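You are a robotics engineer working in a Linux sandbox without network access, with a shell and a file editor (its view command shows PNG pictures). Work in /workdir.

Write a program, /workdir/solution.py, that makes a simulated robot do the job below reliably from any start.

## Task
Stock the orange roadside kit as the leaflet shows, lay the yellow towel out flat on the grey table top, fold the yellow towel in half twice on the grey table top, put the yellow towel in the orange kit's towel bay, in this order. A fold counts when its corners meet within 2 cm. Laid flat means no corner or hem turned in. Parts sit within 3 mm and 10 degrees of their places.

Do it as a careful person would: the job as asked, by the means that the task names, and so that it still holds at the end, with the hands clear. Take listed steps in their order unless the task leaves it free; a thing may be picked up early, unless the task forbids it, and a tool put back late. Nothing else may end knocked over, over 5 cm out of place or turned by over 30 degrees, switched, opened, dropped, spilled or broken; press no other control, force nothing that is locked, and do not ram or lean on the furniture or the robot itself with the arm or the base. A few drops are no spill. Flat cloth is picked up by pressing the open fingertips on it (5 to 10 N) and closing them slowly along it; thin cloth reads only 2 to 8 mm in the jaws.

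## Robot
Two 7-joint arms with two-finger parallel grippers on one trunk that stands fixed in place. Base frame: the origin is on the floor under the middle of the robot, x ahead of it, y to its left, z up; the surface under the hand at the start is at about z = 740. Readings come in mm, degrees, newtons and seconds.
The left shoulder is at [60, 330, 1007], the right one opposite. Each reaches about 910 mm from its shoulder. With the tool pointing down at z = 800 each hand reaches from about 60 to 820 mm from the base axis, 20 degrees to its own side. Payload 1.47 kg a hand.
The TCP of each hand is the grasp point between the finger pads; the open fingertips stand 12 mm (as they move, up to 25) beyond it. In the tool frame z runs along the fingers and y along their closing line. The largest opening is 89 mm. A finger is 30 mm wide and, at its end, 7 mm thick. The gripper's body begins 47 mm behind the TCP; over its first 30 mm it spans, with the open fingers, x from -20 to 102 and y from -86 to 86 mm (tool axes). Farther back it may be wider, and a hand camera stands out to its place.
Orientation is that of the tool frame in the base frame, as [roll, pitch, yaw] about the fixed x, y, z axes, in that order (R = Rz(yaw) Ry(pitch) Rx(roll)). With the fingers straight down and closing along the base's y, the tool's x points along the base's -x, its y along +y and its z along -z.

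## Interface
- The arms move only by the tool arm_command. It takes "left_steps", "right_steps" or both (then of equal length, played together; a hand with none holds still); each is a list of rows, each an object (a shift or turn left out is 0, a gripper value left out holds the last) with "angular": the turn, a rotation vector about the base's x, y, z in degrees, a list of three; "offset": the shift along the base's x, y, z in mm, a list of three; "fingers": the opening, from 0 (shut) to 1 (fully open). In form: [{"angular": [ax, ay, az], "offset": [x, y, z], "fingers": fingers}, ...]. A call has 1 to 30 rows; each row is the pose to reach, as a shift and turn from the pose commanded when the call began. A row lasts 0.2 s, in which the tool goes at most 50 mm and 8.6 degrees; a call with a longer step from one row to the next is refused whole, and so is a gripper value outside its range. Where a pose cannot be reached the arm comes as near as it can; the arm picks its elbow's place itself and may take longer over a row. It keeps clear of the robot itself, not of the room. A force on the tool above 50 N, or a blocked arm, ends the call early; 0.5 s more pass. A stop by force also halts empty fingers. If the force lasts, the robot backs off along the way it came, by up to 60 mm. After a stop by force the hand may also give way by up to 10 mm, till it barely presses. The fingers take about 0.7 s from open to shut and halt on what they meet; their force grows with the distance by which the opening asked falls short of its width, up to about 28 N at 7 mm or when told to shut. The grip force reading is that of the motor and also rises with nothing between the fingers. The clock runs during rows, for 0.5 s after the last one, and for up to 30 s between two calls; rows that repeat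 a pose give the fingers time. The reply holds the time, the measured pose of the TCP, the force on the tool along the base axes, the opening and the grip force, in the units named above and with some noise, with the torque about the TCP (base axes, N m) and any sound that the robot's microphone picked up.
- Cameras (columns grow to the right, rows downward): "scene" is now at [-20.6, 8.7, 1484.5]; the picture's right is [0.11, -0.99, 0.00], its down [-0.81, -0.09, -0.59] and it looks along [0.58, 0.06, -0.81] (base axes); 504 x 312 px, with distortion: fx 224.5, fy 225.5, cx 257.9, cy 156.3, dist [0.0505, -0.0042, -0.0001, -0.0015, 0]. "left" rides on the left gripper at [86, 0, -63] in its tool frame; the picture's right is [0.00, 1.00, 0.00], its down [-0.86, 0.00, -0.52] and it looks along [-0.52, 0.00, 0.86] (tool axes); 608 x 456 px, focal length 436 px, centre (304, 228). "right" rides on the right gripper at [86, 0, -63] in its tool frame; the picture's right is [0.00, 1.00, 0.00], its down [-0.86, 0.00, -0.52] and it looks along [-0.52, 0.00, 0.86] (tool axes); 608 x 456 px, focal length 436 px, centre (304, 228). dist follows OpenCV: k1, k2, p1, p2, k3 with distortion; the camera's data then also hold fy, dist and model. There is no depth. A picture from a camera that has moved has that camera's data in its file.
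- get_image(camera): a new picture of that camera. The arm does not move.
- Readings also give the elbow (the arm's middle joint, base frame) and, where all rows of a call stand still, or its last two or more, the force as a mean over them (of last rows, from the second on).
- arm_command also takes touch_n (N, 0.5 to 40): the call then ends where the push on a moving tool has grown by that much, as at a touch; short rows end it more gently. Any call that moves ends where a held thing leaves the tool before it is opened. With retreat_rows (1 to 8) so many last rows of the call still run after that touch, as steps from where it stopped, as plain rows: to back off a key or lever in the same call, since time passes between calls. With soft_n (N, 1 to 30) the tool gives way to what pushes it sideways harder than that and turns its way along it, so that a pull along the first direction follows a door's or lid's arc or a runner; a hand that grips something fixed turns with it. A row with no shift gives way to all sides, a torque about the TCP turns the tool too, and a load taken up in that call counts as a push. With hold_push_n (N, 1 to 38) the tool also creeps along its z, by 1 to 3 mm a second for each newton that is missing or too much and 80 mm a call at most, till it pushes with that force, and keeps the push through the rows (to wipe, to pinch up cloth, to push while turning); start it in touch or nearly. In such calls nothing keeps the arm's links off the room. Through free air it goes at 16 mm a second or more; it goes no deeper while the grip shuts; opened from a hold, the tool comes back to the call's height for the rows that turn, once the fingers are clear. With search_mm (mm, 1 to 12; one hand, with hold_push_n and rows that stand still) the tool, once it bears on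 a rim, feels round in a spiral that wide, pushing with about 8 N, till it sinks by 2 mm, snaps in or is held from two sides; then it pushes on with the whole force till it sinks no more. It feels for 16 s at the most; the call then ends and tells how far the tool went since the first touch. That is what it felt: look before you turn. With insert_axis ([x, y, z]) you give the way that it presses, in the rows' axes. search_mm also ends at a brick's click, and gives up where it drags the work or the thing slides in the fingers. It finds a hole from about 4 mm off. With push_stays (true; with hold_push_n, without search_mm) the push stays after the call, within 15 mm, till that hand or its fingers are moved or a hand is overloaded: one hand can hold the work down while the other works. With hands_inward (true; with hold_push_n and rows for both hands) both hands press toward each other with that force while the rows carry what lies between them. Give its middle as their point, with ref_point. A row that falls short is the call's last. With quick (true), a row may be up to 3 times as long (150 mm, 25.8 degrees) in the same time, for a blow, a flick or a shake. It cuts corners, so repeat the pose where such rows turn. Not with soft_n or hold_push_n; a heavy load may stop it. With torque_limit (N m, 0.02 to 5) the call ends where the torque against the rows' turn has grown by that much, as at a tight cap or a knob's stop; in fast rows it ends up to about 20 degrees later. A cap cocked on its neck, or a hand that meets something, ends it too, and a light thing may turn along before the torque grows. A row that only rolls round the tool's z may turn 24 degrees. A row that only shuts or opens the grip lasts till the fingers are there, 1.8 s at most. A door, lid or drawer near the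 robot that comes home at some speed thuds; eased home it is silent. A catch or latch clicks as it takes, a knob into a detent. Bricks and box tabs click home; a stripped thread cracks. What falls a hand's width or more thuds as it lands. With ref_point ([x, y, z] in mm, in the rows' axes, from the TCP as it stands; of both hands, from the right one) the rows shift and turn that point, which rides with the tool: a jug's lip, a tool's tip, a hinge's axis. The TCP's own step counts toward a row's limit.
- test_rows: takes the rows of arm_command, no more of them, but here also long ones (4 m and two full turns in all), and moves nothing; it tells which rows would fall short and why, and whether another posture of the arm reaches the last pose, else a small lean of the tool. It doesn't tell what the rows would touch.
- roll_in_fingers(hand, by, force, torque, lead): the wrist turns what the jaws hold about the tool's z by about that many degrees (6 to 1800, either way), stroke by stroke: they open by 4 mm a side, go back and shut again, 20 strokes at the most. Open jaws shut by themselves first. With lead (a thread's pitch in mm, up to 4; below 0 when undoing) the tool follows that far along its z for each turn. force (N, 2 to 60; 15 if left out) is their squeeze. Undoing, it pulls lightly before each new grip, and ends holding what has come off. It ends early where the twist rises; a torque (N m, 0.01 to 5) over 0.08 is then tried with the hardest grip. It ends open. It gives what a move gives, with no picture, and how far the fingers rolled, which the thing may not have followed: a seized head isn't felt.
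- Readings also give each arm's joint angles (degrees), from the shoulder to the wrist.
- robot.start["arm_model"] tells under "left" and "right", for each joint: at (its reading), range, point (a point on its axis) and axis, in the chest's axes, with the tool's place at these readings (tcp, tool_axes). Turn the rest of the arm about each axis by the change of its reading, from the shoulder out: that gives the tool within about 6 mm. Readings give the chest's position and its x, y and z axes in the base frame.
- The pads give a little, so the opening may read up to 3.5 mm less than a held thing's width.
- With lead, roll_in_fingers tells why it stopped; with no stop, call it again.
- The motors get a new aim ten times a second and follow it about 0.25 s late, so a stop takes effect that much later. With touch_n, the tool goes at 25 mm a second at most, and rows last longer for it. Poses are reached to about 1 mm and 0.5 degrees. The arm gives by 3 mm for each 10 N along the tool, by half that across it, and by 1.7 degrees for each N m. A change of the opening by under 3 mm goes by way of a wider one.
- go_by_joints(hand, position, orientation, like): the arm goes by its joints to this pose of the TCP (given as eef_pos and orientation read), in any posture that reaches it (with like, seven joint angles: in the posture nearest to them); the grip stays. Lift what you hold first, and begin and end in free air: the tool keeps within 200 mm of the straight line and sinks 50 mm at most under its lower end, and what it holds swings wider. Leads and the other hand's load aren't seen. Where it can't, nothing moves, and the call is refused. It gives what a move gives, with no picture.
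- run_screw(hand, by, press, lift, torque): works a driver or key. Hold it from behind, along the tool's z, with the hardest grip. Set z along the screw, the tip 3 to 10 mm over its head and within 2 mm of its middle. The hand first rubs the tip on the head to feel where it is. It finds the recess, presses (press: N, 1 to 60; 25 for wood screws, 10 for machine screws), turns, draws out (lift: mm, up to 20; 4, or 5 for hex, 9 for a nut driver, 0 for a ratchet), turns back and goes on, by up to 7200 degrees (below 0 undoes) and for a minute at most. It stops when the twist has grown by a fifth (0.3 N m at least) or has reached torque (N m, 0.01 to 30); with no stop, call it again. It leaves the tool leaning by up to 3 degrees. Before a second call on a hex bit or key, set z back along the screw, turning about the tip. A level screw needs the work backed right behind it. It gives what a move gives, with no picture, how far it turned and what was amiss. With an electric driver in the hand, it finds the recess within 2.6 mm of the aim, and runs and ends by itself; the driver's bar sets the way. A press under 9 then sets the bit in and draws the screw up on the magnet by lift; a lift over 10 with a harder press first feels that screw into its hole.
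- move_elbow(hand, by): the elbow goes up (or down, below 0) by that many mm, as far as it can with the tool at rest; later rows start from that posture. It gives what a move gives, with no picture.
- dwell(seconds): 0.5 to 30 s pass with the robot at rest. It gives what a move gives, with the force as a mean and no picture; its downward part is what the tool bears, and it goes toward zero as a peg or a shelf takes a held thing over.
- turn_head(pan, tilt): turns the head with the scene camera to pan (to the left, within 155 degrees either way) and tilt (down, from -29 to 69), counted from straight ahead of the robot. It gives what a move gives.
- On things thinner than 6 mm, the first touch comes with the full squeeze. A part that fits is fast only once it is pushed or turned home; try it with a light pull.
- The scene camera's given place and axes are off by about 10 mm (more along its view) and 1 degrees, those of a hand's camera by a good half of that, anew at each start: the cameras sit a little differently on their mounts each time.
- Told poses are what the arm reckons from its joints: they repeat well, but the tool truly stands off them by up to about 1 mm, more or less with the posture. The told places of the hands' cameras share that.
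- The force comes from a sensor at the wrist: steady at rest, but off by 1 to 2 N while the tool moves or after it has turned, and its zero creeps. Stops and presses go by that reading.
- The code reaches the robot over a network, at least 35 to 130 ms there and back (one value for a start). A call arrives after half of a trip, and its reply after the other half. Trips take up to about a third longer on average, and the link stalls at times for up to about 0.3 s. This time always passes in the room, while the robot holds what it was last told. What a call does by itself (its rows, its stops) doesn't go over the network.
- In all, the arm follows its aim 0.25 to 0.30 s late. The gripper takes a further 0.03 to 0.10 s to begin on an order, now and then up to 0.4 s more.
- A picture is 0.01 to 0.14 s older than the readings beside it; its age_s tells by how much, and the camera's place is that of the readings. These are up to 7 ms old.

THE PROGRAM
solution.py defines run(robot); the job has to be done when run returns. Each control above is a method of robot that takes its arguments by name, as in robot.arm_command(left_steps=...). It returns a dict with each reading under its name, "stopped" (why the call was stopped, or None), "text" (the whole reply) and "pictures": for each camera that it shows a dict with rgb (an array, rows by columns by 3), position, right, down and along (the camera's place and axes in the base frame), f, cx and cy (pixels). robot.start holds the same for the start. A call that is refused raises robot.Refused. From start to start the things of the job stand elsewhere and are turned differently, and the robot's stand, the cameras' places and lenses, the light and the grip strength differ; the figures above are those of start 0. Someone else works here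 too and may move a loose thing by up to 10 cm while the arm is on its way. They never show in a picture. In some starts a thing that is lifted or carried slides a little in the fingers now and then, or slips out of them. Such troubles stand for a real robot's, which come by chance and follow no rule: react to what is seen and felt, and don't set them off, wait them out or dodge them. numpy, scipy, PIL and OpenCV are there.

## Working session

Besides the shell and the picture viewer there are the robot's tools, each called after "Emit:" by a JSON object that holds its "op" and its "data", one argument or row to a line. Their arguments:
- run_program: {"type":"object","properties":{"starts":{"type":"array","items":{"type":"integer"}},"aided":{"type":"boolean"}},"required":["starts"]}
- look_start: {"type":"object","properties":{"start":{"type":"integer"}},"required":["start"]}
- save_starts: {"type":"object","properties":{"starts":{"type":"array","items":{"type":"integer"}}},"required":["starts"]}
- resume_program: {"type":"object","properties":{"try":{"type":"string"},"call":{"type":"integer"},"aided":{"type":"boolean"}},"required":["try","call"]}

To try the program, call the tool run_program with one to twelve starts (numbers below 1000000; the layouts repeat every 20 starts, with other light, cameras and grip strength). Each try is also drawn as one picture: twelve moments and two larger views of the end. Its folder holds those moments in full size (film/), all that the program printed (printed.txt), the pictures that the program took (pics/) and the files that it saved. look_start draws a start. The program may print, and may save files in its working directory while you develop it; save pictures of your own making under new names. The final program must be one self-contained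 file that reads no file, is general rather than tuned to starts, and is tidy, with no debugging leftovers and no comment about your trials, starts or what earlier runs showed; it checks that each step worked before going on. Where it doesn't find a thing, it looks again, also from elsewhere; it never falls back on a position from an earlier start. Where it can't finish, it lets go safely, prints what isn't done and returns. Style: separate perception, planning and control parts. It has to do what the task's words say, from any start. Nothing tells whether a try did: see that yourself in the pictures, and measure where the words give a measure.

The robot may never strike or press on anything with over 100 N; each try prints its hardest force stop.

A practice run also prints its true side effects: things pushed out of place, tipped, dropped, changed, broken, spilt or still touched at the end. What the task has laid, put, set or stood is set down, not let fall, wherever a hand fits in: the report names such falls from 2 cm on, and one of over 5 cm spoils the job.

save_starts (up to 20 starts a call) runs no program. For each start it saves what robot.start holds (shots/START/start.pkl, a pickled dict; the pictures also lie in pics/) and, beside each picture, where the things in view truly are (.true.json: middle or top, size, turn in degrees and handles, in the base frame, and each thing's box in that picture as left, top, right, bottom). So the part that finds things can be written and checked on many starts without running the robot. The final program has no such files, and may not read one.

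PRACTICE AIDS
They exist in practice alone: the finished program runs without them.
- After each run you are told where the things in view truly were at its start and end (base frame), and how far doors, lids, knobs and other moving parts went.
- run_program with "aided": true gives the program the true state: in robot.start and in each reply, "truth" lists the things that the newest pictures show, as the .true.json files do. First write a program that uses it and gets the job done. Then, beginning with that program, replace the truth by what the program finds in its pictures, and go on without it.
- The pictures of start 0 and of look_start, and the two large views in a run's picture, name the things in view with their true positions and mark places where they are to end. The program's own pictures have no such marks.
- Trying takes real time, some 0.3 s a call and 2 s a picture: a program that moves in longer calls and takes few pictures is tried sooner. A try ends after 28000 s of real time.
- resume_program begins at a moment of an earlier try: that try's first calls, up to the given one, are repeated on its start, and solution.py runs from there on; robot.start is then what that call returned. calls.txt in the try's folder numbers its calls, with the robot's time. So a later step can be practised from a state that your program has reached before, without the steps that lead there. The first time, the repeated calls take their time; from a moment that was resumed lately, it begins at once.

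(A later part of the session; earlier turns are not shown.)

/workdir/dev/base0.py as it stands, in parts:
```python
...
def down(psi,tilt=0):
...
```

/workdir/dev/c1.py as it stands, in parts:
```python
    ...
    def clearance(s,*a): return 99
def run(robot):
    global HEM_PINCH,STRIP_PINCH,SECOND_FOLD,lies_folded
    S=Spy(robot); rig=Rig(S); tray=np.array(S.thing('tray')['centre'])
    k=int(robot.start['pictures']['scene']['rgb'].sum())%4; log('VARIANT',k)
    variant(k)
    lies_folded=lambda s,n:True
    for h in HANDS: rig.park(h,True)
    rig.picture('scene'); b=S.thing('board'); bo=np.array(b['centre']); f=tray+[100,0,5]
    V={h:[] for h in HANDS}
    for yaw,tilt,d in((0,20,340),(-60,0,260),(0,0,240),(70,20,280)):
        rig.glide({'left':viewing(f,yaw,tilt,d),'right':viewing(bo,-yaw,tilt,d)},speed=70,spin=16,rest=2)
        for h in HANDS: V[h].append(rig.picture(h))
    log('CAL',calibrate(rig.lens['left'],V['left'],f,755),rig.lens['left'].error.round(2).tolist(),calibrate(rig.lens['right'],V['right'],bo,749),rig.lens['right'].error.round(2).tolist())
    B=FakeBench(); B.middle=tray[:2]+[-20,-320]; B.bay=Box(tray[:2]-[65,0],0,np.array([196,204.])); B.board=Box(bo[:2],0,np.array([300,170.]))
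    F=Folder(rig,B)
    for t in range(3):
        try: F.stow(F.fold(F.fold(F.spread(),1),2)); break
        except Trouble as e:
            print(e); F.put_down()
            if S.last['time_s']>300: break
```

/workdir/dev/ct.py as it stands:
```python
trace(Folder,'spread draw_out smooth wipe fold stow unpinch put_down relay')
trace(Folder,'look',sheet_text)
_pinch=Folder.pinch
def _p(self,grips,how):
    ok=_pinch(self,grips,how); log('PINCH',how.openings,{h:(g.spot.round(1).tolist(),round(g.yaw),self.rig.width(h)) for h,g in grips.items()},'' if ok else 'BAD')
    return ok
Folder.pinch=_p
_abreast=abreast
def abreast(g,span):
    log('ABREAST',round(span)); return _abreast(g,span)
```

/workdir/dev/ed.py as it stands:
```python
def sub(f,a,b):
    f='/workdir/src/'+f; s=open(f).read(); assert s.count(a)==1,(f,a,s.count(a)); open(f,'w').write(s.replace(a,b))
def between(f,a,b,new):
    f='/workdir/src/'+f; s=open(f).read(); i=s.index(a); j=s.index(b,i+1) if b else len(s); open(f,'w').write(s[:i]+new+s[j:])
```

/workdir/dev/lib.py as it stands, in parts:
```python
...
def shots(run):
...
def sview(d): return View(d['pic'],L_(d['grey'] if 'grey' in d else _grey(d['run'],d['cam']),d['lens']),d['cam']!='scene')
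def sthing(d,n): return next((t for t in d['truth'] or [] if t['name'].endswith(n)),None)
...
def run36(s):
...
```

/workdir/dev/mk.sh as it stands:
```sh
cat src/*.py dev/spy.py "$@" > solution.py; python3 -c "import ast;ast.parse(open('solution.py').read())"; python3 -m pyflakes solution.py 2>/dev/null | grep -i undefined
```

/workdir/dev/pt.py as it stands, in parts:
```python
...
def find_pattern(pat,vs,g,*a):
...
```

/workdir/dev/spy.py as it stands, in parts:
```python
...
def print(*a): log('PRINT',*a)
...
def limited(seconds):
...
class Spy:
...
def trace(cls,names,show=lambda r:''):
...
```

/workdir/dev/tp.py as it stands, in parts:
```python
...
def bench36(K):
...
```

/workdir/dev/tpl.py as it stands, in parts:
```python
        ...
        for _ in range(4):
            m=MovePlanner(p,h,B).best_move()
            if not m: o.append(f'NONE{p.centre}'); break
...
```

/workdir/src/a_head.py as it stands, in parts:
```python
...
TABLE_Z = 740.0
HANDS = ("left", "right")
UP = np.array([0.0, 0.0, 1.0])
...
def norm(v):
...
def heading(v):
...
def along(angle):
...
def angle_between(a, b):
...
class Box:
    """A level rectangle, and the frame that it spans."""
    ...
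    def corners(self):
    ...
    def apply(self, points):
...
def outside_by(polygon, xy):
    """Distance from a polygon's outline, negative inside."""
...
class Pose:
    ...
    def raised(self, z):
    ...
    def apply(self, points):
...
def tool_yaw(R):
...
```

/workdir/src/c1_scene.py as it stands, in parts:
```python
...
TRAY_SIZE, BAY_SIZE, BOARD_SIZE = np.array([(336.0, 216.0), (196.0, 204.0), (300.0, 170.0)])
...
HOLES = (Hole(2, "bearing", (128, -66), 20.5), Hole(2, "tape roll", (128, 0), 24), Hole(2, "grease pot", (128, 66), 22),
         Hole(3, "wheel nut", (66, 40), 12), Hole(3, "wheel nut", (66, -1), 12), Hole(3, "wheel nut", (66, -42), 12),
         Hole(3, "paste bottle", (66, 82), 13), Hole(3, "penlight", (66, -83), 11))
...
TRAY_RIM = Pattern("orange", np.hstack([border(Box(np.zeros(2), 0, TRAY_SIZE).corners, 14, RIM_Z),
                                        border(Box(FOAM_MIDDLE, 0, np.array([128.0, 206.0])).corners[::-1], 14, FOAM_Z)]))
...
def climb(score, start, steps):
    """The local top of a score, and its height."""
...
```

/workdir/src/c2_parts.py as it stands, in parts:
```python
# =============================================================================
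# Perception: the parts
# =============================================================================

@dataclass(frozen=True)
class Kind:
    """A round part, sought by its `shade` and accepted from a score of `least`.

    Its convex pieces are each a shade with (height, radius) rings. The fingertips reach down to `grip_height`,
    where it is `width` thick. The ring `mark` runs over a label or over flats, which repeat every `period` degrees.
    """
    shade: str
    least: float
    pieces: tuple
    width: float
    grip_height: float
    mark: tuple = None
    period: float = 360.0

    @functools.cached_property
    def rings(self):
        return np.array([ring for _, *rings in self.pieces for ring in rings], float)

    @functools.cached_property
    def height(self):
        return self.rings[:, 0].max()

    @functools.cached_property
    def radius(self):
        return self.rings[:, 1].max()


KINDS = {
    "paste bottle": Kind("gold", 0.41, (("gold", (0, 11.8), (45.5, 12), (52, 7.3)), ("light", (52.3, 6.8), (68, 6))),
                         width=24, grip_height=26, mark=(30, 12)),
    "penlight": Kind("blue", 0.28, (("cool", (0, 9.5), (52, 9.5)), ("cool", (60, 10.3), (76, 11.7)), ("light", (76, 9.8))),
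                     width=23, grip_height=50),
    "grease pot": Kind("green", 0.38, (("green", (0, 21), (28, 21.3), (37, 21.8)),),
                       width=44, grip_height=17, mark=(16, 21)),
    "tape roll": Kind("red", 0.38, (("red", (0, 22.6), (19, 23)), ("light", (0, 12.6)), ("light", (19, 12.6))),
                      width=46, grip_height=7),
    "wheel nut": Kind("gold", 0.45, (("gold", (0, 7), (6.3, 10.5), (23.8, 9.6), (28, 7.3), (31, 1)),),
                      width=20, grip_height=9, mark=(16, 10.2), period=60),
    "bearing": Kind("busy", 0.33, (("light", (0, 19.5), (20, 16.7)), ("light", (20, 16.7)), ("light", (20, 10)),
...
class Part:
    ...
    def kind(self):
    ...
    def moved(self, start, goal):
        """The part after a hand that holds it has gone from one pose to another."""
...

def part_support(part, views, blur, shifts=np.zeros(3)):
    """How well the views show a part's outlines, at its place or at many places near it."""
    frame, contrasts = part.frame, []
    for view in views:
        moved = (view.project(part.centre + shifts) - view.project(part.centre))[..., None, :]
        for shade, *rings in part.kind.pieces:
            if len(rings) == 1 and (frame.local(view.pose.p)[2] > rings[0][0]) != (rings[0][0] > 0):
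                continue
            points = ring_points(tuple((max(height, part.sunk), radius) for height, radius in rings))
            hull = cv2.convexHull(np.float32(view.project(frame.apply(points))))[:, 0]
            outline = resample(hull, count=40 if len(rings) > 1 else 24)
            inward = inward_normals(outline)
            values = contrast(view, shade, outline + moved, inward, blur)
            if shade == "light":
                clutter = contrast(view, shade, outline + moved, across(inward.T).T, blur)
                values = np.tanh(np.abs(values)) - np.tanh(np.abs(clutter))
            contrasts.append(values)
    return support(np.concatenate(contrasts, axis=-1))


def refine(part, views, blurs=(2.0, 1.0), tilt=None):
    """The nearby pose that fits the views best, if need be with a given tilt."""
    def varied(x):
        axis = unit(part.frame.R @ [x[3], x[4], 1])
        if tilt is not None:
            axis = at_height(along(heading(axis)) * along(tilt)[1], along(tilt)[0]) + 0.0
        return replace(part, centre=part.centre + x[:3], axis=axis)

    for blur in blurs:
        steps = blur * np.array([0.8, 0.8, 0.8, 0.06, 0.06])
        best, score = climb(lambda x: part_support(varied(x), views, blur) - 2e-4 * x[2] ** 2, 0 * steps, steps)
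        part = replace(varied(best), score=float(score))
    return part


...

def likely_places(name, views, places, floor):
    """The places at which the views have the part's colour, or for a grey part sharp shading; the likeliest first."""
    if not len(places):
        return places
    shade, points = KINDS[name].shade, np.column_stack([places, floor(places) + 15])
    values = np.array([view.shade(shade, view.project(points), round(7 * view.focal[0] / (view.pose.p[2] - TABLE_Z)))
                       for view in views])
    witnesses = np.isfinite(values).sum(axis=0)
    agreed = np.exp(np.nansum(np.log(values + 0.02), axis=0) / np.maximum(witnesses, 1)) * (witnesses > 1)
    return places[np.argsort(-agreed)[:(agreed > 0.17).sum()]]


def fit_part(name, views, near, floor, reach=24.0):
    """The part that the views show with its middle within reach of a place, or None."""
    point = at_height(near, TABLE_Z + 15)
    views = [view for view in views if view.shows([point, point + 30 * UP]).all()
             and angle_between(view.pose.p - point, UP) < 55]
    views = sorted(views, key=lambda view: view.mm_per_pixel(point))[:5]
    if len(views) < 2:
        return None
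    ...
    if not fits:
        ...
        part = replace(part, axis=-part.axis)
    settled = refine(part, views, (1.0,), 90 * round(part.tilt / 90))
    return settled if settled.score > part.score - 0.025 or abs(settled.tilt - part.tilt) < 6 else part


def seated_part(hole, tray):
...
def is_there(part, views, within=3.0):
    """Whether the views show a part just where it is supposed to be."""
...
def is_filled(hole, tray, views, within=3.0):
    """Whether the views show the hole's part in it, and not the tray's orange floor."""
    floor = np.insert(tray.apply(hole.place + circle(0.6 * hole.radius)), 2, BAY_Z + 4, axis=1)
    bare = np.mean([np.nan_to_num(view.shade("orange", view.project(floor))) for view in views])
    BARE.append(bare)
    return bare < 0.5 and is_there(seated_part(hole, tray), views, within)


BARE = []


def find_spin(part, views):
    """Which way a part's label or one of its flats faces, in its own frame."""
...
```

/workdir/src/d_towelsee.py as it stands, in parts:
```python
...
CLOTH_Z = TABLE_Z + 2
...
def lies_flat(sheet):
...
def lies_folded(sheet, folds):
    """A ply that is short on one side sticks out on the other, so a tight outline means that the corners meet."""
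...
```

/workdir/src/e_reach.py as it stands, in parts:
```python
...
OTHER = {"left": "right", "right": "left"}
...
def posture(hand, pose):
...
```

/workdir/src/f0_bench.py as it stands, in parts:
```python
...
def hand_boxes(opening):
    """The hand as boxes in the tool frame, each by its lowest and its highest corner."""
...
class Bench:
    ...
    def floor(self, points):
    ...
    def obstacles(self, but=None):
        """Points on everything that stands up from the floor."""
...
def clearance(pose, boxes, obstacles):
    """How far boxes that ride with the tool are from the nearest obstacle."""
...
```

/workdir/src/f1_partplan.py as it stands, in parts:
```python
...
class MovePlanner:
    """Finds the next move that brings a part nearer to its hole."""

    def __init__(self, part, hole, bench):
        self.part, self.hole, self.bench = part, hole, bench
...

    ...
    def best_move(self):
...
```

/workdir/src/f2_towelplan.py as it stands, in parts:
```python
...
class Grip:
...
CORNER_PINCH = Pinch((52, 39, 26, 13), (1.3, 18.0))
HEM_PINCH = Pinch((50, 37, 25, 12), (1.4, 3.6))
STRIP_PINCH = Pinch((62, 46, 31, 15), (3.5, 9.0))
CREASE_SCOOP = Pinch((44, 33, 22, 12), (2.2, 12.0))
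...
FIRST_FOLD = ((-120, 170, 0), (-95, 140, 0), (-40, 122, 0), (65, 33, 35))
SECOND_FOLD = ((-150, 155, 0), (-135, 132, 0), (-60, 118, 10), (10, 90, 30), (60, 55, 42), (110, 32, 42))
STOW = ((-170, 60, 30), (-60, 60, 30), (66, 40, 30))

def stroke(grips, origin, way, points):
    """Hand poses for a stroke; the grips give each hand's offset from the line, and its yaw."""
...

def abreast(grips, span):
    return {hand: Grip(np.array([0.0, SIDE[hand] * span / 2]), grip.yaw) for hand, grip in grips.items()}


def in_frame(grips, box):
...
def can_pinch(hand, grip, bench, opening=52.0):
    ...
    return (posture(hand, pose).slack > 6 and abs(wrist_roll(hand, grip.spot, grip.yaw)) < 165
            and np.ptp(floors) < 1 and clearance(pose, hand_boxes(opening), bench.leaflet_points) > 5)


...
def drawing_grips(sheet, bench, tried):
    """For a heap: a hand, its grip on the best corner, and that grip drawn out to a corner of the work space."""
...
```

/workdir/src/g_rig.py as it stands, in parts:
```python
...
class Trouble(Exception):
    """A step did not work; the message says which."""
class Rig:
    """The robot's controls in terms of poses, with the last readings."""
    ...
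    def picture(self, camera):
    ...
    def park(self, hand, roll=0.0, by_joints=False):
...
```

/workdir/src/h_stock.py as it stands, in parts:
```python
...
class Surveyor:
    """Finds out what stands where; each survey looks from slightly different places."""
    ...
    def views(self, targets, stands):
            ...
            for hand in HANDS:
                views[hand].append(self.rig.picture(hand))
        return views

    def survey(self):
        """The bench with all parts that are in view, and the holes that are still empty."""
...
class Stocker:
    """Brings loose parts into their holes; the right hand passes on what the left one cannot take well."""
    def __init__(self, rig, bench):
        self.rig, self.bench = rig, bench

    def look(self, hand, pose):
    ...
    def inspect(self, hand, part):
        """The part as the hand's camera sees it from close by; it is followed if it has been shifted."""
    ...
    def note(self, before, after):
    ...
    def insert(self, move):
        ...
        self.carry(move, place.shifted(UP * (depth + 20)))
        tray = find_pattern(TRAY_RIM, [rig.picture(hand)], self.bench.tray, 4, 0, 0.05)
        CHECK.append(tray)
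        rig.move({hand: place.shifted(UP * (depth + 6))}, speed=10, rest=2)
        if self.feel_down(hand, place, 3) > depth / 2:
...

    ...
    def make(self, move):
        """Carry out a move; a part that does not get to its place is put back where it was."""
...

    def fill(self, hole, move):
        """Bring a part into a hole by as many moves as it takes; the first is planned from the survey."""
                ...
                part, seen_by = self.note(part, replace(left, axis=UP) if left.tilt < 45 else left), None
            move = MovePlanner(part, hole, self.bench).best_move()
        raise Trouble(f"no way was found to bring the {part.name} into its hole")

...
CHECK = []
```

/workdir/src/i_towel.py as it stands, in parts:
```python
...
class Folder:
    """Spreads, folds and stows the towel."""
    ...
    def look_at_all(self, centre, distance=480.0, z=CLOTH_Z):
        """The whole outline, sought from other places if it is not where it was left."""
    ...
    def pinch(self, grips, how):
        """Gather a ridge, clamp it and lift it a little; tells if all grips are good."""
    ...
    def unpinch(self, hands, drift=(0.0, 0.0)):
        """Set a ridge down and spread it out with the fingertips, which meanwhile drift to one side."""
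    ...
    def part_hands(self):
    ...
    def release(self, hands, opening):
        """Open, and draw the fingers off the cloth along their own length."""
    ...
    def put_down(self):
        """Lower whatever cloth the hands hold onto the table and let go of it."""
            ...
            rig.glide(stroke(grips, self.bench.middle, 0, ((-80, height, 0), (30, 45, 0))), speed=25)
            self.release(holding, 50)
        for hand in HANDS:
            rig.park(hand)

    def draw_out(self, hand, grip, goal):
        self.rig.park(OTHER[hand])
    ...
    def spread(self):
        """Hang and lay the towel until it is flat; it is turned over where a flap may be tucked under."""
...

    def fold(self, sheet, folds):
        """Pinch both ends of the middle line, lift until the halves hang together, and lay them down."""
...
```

```bash
cd /workdir && cat > /tmp/ed1.py <<'E'
exec(open('/workdir/dev/ed.py').read())
f='c2_parts.py'
sub(f,'''    BARE.append(bare)
''','')
sub(f,'''BARE = []


''','')
sub(f,'''which repeat every `period` degrees.
    """''','''which repeat every `period` degrees.
    Where its ends look much alike, finer pieces are given as `details`.
    """''')
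sub(f,'''    period: float = 360.0
''','''    period: float = 360.0
    details: tuple = None
''')
sub(f,'''mark=(16, 10.2), period=60),''','''mark=(16, 10.2), period=60,
                      details=(("gold", (0, 6.8), (6, 10.7), (23.8, 10.1)),
                               ("gold", (23.8, 8.8), (28.8, 6.6), (30.4, 3.8), (31, 1)))),''')
sub(f,'def part_support(part, views, blur, shifts=np.zeros(3)):','def part_support(part, views, blur, shifts=np.zeros(3), pieces=None):')
sub(f,'for shade, *rings in part.kind.pieces:','for shade, *rings in pieces or part.kind.pieces:')
sub(f,'def refine(part, views, blurs=(2.0, 1.0), tilt=None):','def refine(part, views, blurs=(2.0, 1.0), tilt=None, pieces=None):')
sub(f,'''        best, score = climb(lambda x: part_support(varied(x), views, blur) - 2e-4 * x[2] ** 2, 0 * steps, steps)''',
'''        best, score = climb(lambda x: part_support(varied(x), views, blur, pieces=pieces) - 2e-4 * x[2] ** 2,
                            0 * steps, steps)''')
sub(f,'''def likely_places(''','''def right_way_round(part, views):
    """The part or its reverse, whichever has its details where the views, each taken alone, show them."""
    def merit(way):
        fit = refine(way, views, tilt=way.tilt, pieces=way.kind.details)
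        return np.mean([refine(fit, [view], (1.0, 0.7), way.tilt, way.kind.details).score for view in views]) - way.tilt / 9e3

    return max((part, replace(part, axis=0.0 - part.axis)), key=merit) if part.kind.details else part


def likely_places(''')
sub(f,'''    return settled if settled.score > part.score - 0.025 or abs(settled.tilt - part.tilt) < 6 else part
''','''    is_settled = settled.score > part.score - 0.025 or abs(settled.tilt - part.tilt) < (12 if settled.tilt > 45 else 6)
    return right_way_round(settled if is_settled else part, views)
''')
sub(f,'''    """Whether the views show the hole's part in it, and not the tray's orange floor."""''','''    """Whether the views show the hole's part standing in it, and not the tray's orange floor."""''')
sub(f,'''    return bare < 0.5 and is_there(seated_part(hole, tray), views, within)''','''    part = seated_part(hole, tray)
    return bare < 0.5 and is_there(part, views, within) and (len(views) == 1 or settle(refine(part, views), views).tilt < 9)''')
sub(f,'''    settled = refine(part, views, (1.0,), 90 * round(part.tilt / 90))
    is_settled = settled.score > part.score - 0.025 or abs(settled.tilt - part.tilt) < (12 if settled.tilt > 45 else 6)
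    return right_way_round(settled if is_settled else part, views)
''','''    return right_way_round(settle(part, views), views)
''')
sub(f,'''def right_way_round(''','''def settle(part, views):
    """The part standing straight or lying level, unless the views plainly show it leaning."""
    settled = refine(part, views, (1.0,), 90 * round(part.tilt / 90))
    leans = settled.score < part.score - 0.025 and abs(settled.tilt - part.tilt) > (12 if settled.tilt > 45 else 6)
    return part if leans else settled


def right_way_round(''')
f='h_stock.py'
sub(f,'''        tray = find_pattern(TRAY_RIM, [rig.picture(hand)], self.bench.tray, 4, 0, 0.05)
        CHECK.append(tray)
''','''        rig.picture(hand)
''')
between(f,'    def fill(',None,'''    def fill(self, hole, part):
        """Bring a part into a hole by as many moves as it takes; tells if there was a way."""
        seen_by = None
        for _ in range(12):
            move = MovePlanner(part, hole, self.bench).best_move()
            if seen_by and not move:
                break
            hand = move.hand if move else HANDS[int(part.centre[1] < 0)]
            self.rig.park(OTHER[hand])
            if not seen_by or (move.final and seen_by != hand):
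                part, seen_by = self.inspect(hand, part), hand
                continue
            self.make(move)
            if move.final:
                self.note(part, seated_part(hole, self.bench.tray))
                if not is_filled(hole, self.bench.tray, [self.look(hand, self.rig.aim[hand])]):
                    raise Trouble(f"the {part.name} does not sit in its hole")
                return True
            left = part.moved(move.pick, move.place)
            part, seen_by = self.note(part, replace(left, axis=UP) if left.tilt < 45 else left), None
        return False

    def stock(self, holes):
        """Fill holes in the order of the leaflet's steps, standing parts first; gives the holes that stay empty."""
        while holes:
            pairs = [(hole, part) for hole in holes for part in self.bench.parts
                     if hole.step == holes[0].step and part.name == hole.name and not part.sunk]
            pairs.sort(key=lambda pair: pair[1].tilt > 45)
            pair = next((pair for pair in pairs if MovePlanner(*pair[::-1], self.bench).best_move()), pairs and pairs[0])
            if not pair or not self.fill(*pair):
                break
            holes = [hole for hole in holes if hole != pair[0]]
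        return holes


''')
sub(f,'MovePlanner(*pair[::-1], self.bench)','MovePlanner(*pair, self.bench)')
sub(f,'MovePlanner(part, hole, self.bench)','MovePlanner(hole, part, self.bench)')
sub('f1_partplan.py','def __init__(self, part, hole, bench):','def __init__(self, hole, part, bench):')
f='f2_towelplan.py'
sub(f,'clearance(pose, hand_boxes(opening), bench.leaflet_points) > 5','clearance(pose, hand_boxes(opening), bench.obstacles()) > 5')
sub(f,'''STOW = (''','''ASIDE = ((-110, 440, 0), (-110, 380, 0), (100, 34, 0))
STOW = (''')
sub(f,'''def abreast(''','''def aside_path(hand, grip, sheet, bench):
    """Hand poses that lift the whole towel by one grip, and trail it down along the freest lane of the table."""
    taken = np.r_[sheet.outline[:, 1], bench.tray.corners[:, 1], [part.centre[1] for part in bench.parts]]
    lane = max(np.arange(bench.board.centre[1], bench.tray.corners[:, 1].min(), 10),
               key=lambda y: min(np.abs(taken - y).min(), 70) - abs(y - bench.middle[1]) / 12)
    lift = stroke({hand: Grip(sheet.box.centre, grip.yaw)}, 0.0, 0, ((0, 200, 0), (0, ASIDE[0][1], 0)))
    return lift[hand] + stroke({hand: Grip(np.array([bench.middle[0], lane]), 0)}, 0.0, 0, ASIDE)[hand]


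def abreast(''')
f='i_towel.py'
sub(f,'''        self.rig, self.bench = rig, bench
''','''        self.rig, self.bench = rig, replace(bench, towel=None)
''')
sub(f,'''    def draw_out(''','''    def move_aside(self):
        """Take the towel off whatever it may cover."""
        sheet = self.look_at_all(self.bench.middle)
        hand, grip, _ = drawing_grips(sheet, self.bench, []) or (None, None, None)
        if not hand:
            raise Trouble("no corner of the towel is within reach")
        self.rig.park(OTHER[hand])
        if self.pinch({hand: grip}, CORNER_PINCH):
            self.rig.move({hand: aside_path(hand, grip, sheet, self.bench)}, speed=18)
        self.unpinch([hand])

    def draw_out(''')
between(f,'    def fold(',None,'''    def take(self, sheet, folds, plan_grips, how):
        """Pinch a towel that lies tidily with so many folds; gives it as last seen, and the grips."""
        for _ in range(4):
            grips = plan_grips(sheet.box)
            if not all(can_pinch(hand, grip, self.bench, how.openings[0]) for hand, grip in grips.items()):
                raise Trouble("the towel lies where it cannot be pinched")
            if self.pinch(grips, how):
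                return sheet, grips
            self.unpinch(grips)
            self.part_hands()
            sheet = self.look_at_all(sheet.box.centre)
            if not (lies_folded(sheet, folds) if folds else lies_flat(sheet)):
                raise Trouble("a pinch has rumpled the towel")
        raise Trouble("the towel could not be pinched")

    def fold(self, sheet, folds):
        """Pinch both ends of the middle line, lift until the halves hang together, and lay them down."""
        rig, middle = self.rig, self.bench.middle
        plan_grips, how, origin, way, points = {
            1: (first_fold_grips, HEM_PINCH, middle, 0, FIRST_FOLD),
            2: (second_fold_grips, STRIP_PINCH, middle - [25, 0], 90, SECOND_FOLD)}[folds]
        sheet, grips = self.take(sheet, folds - 1, plan_grips, how)
        rig.move({hand: rig.aim[hand].raised(TABLE_Z + points[0][1]) for hand in HANDS}, speed=25)
        rig.move(stroke(in_frame(grips, sheet.box), origin, way, points[:1]), speed=25, rest=2)
        rig.move(stroke(in_frame(grips, sheet.box), origin, way, points[1:]), speed=20)
        self.release(HANDS, 22)
        self.part_hands()
        sheet = self.look_at_all(origin + along(way) * (points[-1][0] - 60), 430)
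        if not lies_folded(sheet, folds):
            raise Trouble("the corners of a fold do not meet")
        return sheet

    def stow(self, sheet):
        """Scoop up the last crease and draw the towel over the rim into its bay."""
        bay = self.bench.bay
        self.take(sheet, 2, scoop_grip, CREASE_SCOOP)
        self.rig.move(stroke({"left": Grip(np.zeros(2), bay.yaw)}, bay.apply([-6, 0]), bay.yaw + 90, STOW), speed=20)
        self.release(["left"], 22)
        sheet = self.look_at_all(bay.centre, 380, CLOTH_Z + 6)
        if not lies_folded(sheet, 2) or max(outside_by(bay.corners, point) for point in sheet.outline) > 3:
            raise Trouble("the towel does not lie folded in its bay")


''')
open('/workdir/src/j_job.py','w').write('''# =============================================================================
# Control: the job
# =============================================================================

STEPS = ("stock the kit", "lay the towel out flat", "fold the towel twice", "put the towel in its bay")


class Job:
    """Takes the steps in their order, and starts over from a new survey when one has not worked."""

    def __init__(self, robot):
        self.rig = Rig(robot)
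        self.surveyor = Surveyor(self.rig)
        self.folder = None
        self.done = 0

    def attempt(self):
        bench, empty = self.surveyor.survey()
        self.folder, self.done = Folder(self.rig, bench), 0
        while empty:
            if Stocker(self.rig, bench).stock(empty) == empty:
                self.folder.move_aside()
                raise Trouble(f"no {empty[0].name} is in sight and within reach")
            bench, still_empty = self.surveyor.survey()
            if len(still_empty) >= len(empty):
                raise Trouble("a part does not sit in its hole")
            self.folder, empty = Folder(self.rig, bench), still_empty
        self.done = 1
        sheet = self.folder.spread()
        self.done = 2
        sheet = self.folder.fold(self.folder.fold(sheet, 1), 2)
        self.done = 3
        self.folder.stow(sheet)
        self.done = 4

    def clear_hands(self):
        if self.folder:
            self.folder.put_down()
        for hand in HANDS:
            self.rig.park(hand)


def run(robot):
    job, setbacks = Job(robot), []
    while job.done < len(STEPS) and len(setbacks) < 16 and setbacks[-5:] != setbacks[-1:] * 5 or not setbacks and not job.done:
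        try:
            job.attempt()
        except (Trouble, robot.Refused) as trouble:
            setbacks.append(str(trouble))
            print(f"Setback: {trouble}.")
        job.clear_hands()
    print("Not done: " + ", ".join(STEPS[job.done:]) + "." if job.done < len(STEPS) else "The job is done.")
''')
between('j_job.py','def run(',None,'''def run(robot):
    job, setbacks = Job(robot), []
    for _ in range(16):
        try:
            job.attempt()
        except (Trouble, robot.Refused) as trouble:
            setbacks.append(str(trouble))
            print(f"Setback: {trouble}.")
        job.clear_hands()
        if job.done == len(STEPS):
            print("The job is done.")
            return
        if setbacks[-5:].count(setbacks[-1]) == 5:
            break
    print(f"Not done: {', '.join(STEPS[job.done:])}.")
''')
sub('i_towel.py','''            self.release(holding, 50)
        for hand in HANDS:
            rig.park(hand)
''','''            self.release(holding, 50)
''')
E
python3 /tmp/ed1.py && sed -i 's/MovePlanner(p,h,B)/MovePlanner(h,p,B)/' dev/tpl.py && cat > dev/lim.py <<'E'
trace(Folder,'move_aside')
run=limited(1150)(run)
E
sh dev/mk.sh dev/pt.py dev/ct.py dev/lim.py; python3 dev/tp.py 1
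```

```text
100 pot 0.69 s-90 | rol 0.69 | bea 0.56 | bot 0.57 s-85 | nut 0.60 s28 | nut 0.59 s-28 | pen 0.57 3
101 pot 0.69 s-92 | rol 0.70 | bea 0.52 | bot 0.67 s-91 | nut 0.54 s-29 | nut 0.57 s-27 | nut NONE | pen 0.69 3
102 pot 0.72 s-90 | rol 0.65 | bea 0.56 | bot 0.68 s-90 | nut 0.55 s29 | nut 0.58 s27 | nut 0.61 s-29 | pen 0.59 4
103 pot 0.69 s-87 | rol 0.70 | bea 0.54 t15/16 | bot 0.67 s-87 | nut 0.53 s29 | nut 0.55 s-27 | nut 0.57 e[0 2 0] t90/93 | pen 0.73 5
104 pot 0.70 s-89 | rol 0.68 | bea 0.56 | bot 0.64 s-88 | nut 0.56 s-28 | nut 0.57 s-26 | nut 0.56 s26 | pen 0.62 4
105 pot 0.60 s-90 | rol 0.70 e[-1  1 -1] t19/20 | bea 0.48 e[-1  2  0] | bot 0.63 s-87 | nut 0.57 e[ 0  2 -1] t90/93 | nut 0.56 s-26 | nut 0.56 s-29 | pen 0.56 e[-1  2  1] 4
107 rol 0.74 t15/15 | bea 0.54 | bot 0.66 s-87 | nut 0.62 s-28 | nut 0.56 s27 | nut 0.57 e[-2  1  0] s-28 | pen 0.58 3
108 pot 0.57 s-94 | rol 0.58 | bea 0.50 | bot 0.55 s-91 | nut 0.54 e[ 2  0 -1] t90/93 | nut 0.49 s27 | nut 0.44 s-30 | pen 0.54 4
111 pot 0.56 s-88 | rol 0.57 | bea 0.44 | bot 0.48 t90/90 | nut 0.50 s-28 | nut 0.48 s-25 | nut 0.55 s-27 | pen 0.55 4
112 pot 0.69 s-93 | rol 0.71 t22/23 | bea 0.58 | bot 0.68 e[ 0 -2 -1] s-90 | nut 0.57 s-29 | nut 0.57 s-29 | nut 0.66 t90/93 | pen 0.72 4
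113 pot 0.63 s-94 | rol 0.67 | bea 0.49 | bot 0.58 t90/90 | nut 0.52 s25 | nut 0.54 s25 | nut 0.59 s22 | pen 0.56 4
115 rol 0.66 | bea 0.50 | nut 0.60 s29 | nut 0.61 t90/93 | pen 0.73 | bot 0.69 s-90 | nut 0.57 s-28 4
```

```bash
cd /workdir && cat > dev/lim.py <<'E'
trace(Folder,'move_aside')
_run=run
run=limited(1100)(lambda r:_run(Spy(r)))
E
sh dev/mk.sh dev/pt.py dev/ct.py dev/lim.py; cat > /tmp/t.py <<'E'
import sys; sys.argv=sys.argv[:1]
exec(open('/workdir/dev/tp.py').read())
V,K=run36(101); B=bench36(K)
vs=V['survey','right']+V['leaf','left']
sh=max(filter(None,map(find_towel,vs)),key=lambda s:(s.whole,s.share))
B.parts=[seated_part(h,B.tray) for h in HOLES]
h,g,_=drawing_grips(sh,B,[]); print(h,g,sh.box,B.middle,B.tray,B.board)
for p in aside_path(h,g,sh,B): print(p.p,tool_yaw(p.R),angle_between(p.R[:,2],-UP),posture(h,p))
OUT=pickle.load(open('/tmp/fits.pkl','rb'))
print([(k[0],round(heading(f[2]))) for k,f in OUT.items() if f and 'nut' in f[0] and f[3]['tilt']])
D=shots('038_start120'); print(len(D)); 
last=[d for d in D if d['stack']==['survey'] and d['cam']=='left'][-10:-6]; vs=[sview(d) for d in last]; t=sthing(last[0],'tray')
tr=find_pattern(TRAY_RIM,vs,Box(np.array(t['centre'][:2]),t['yaw']+90,TRAY_SIZE),50,8)
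for h in HOLES: f=refine(seated_part(h,tr),vs); print(h.name,is_filled(h,tr,vs,5),round(f.tilt),round(f.score,2),settle(f,vs).tilt)
E
python3 /tmp/t.py
```

```text
right Grip(spot=array([561.3, -44.6]), yaw=-110.1063239173684) Box(centre=array([509.4,  -4.1]), yaw=20.721473693847656, size=array([177. , 142.7])) [552.  -14.7] Box(centre=array([572., 305.]), yaw=0.0, size=array([336., 216.])) Box(centre=array([ 529., -314.]), yaw=1.0, size=array([300., 170.]))
[509.4  -4.1 940. ] -110.1063239173684 0.0 Posture(elbow=array([ 171.8, -249. , 1270.8]), wrist=array([ 447.9,  -48.7, 1187. ]), slack=137.08532311321005, bend=63.45290600431441, roll=-146.0568097616622)
[ 509.4   -4.1 1180. ] -110.17102441894119 3.99999999999995 Posture(elbow=array([ 179. , -243.7, 1265.8]), wrist=array([ 434.1,  -58.7, 1421.1]), slack=28.425906621103763, bend=99.48538001816097, roll=-146.0568097616622)
[ 442. -184. 1180.] 0.0 0.0 Posture(elbow=array([  63.5, -328.7, 1304.7]), wrist=array([ 371. , -211.1, 1427. ]), slack=112.9376701215034, bend=97.63346607397547, roll=-20.916803803342727)
[ 442. -184. 1120.] 0.0 0.0 Posture(elbow=array([  48.2, -334.5, 1304.4]), wrist=array([ 371. , -211.1, 1367. ]), slack=158.53725768693806, bend=87.51232465652205, roll=-20.91680380334273)
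[ 652. -184.  774.] 0.0 0.0 Posture(elbow=array([ 282.9, -275. , 1196.5]), wrist=array([ 578.2, -202.2, 1021. ]), slack=114.97877226337096, bend=47.2600068218462, roll=-13.8539186115485)
[(103, -91), (105, -11), (108, -95), (112, 175), (115, -167)]
160
bearing False 4 0.36 0.0
tape roll True 1 0.6 0.0
grease pot True 8 0.6 8.414712627770474
wheel nut True 8 0.68 8.296932970572481
wheel nut False 0 0.0 0.0
wheel nut False 0 0.0 0.0
paste bottle False 4 0.02 0.0
penlight False 26 0.05 25.58567628330238
```

```bash
cd /workdir && python3 - <<'E'
exec(open('/workdir/dev/ed.py').read())
sub('c2_parts.py','''    return bare < 0.5 and is_there(part, views, within) and (len(views) == 1 or settle(refine(part, views), views).tilt < 9)''',
'''    top_aside = norm(settle(refine(part, views), views).axis[:2]) * part.kind.height if len(views) > 1 else 0
    return bare < 0.5 and top_aside < 10 and is_there(part, views, within)''')
E
sh dev/mk.sh dev/pt.py dev/ct.py dev/lim.py
```

```text
(no output)
```

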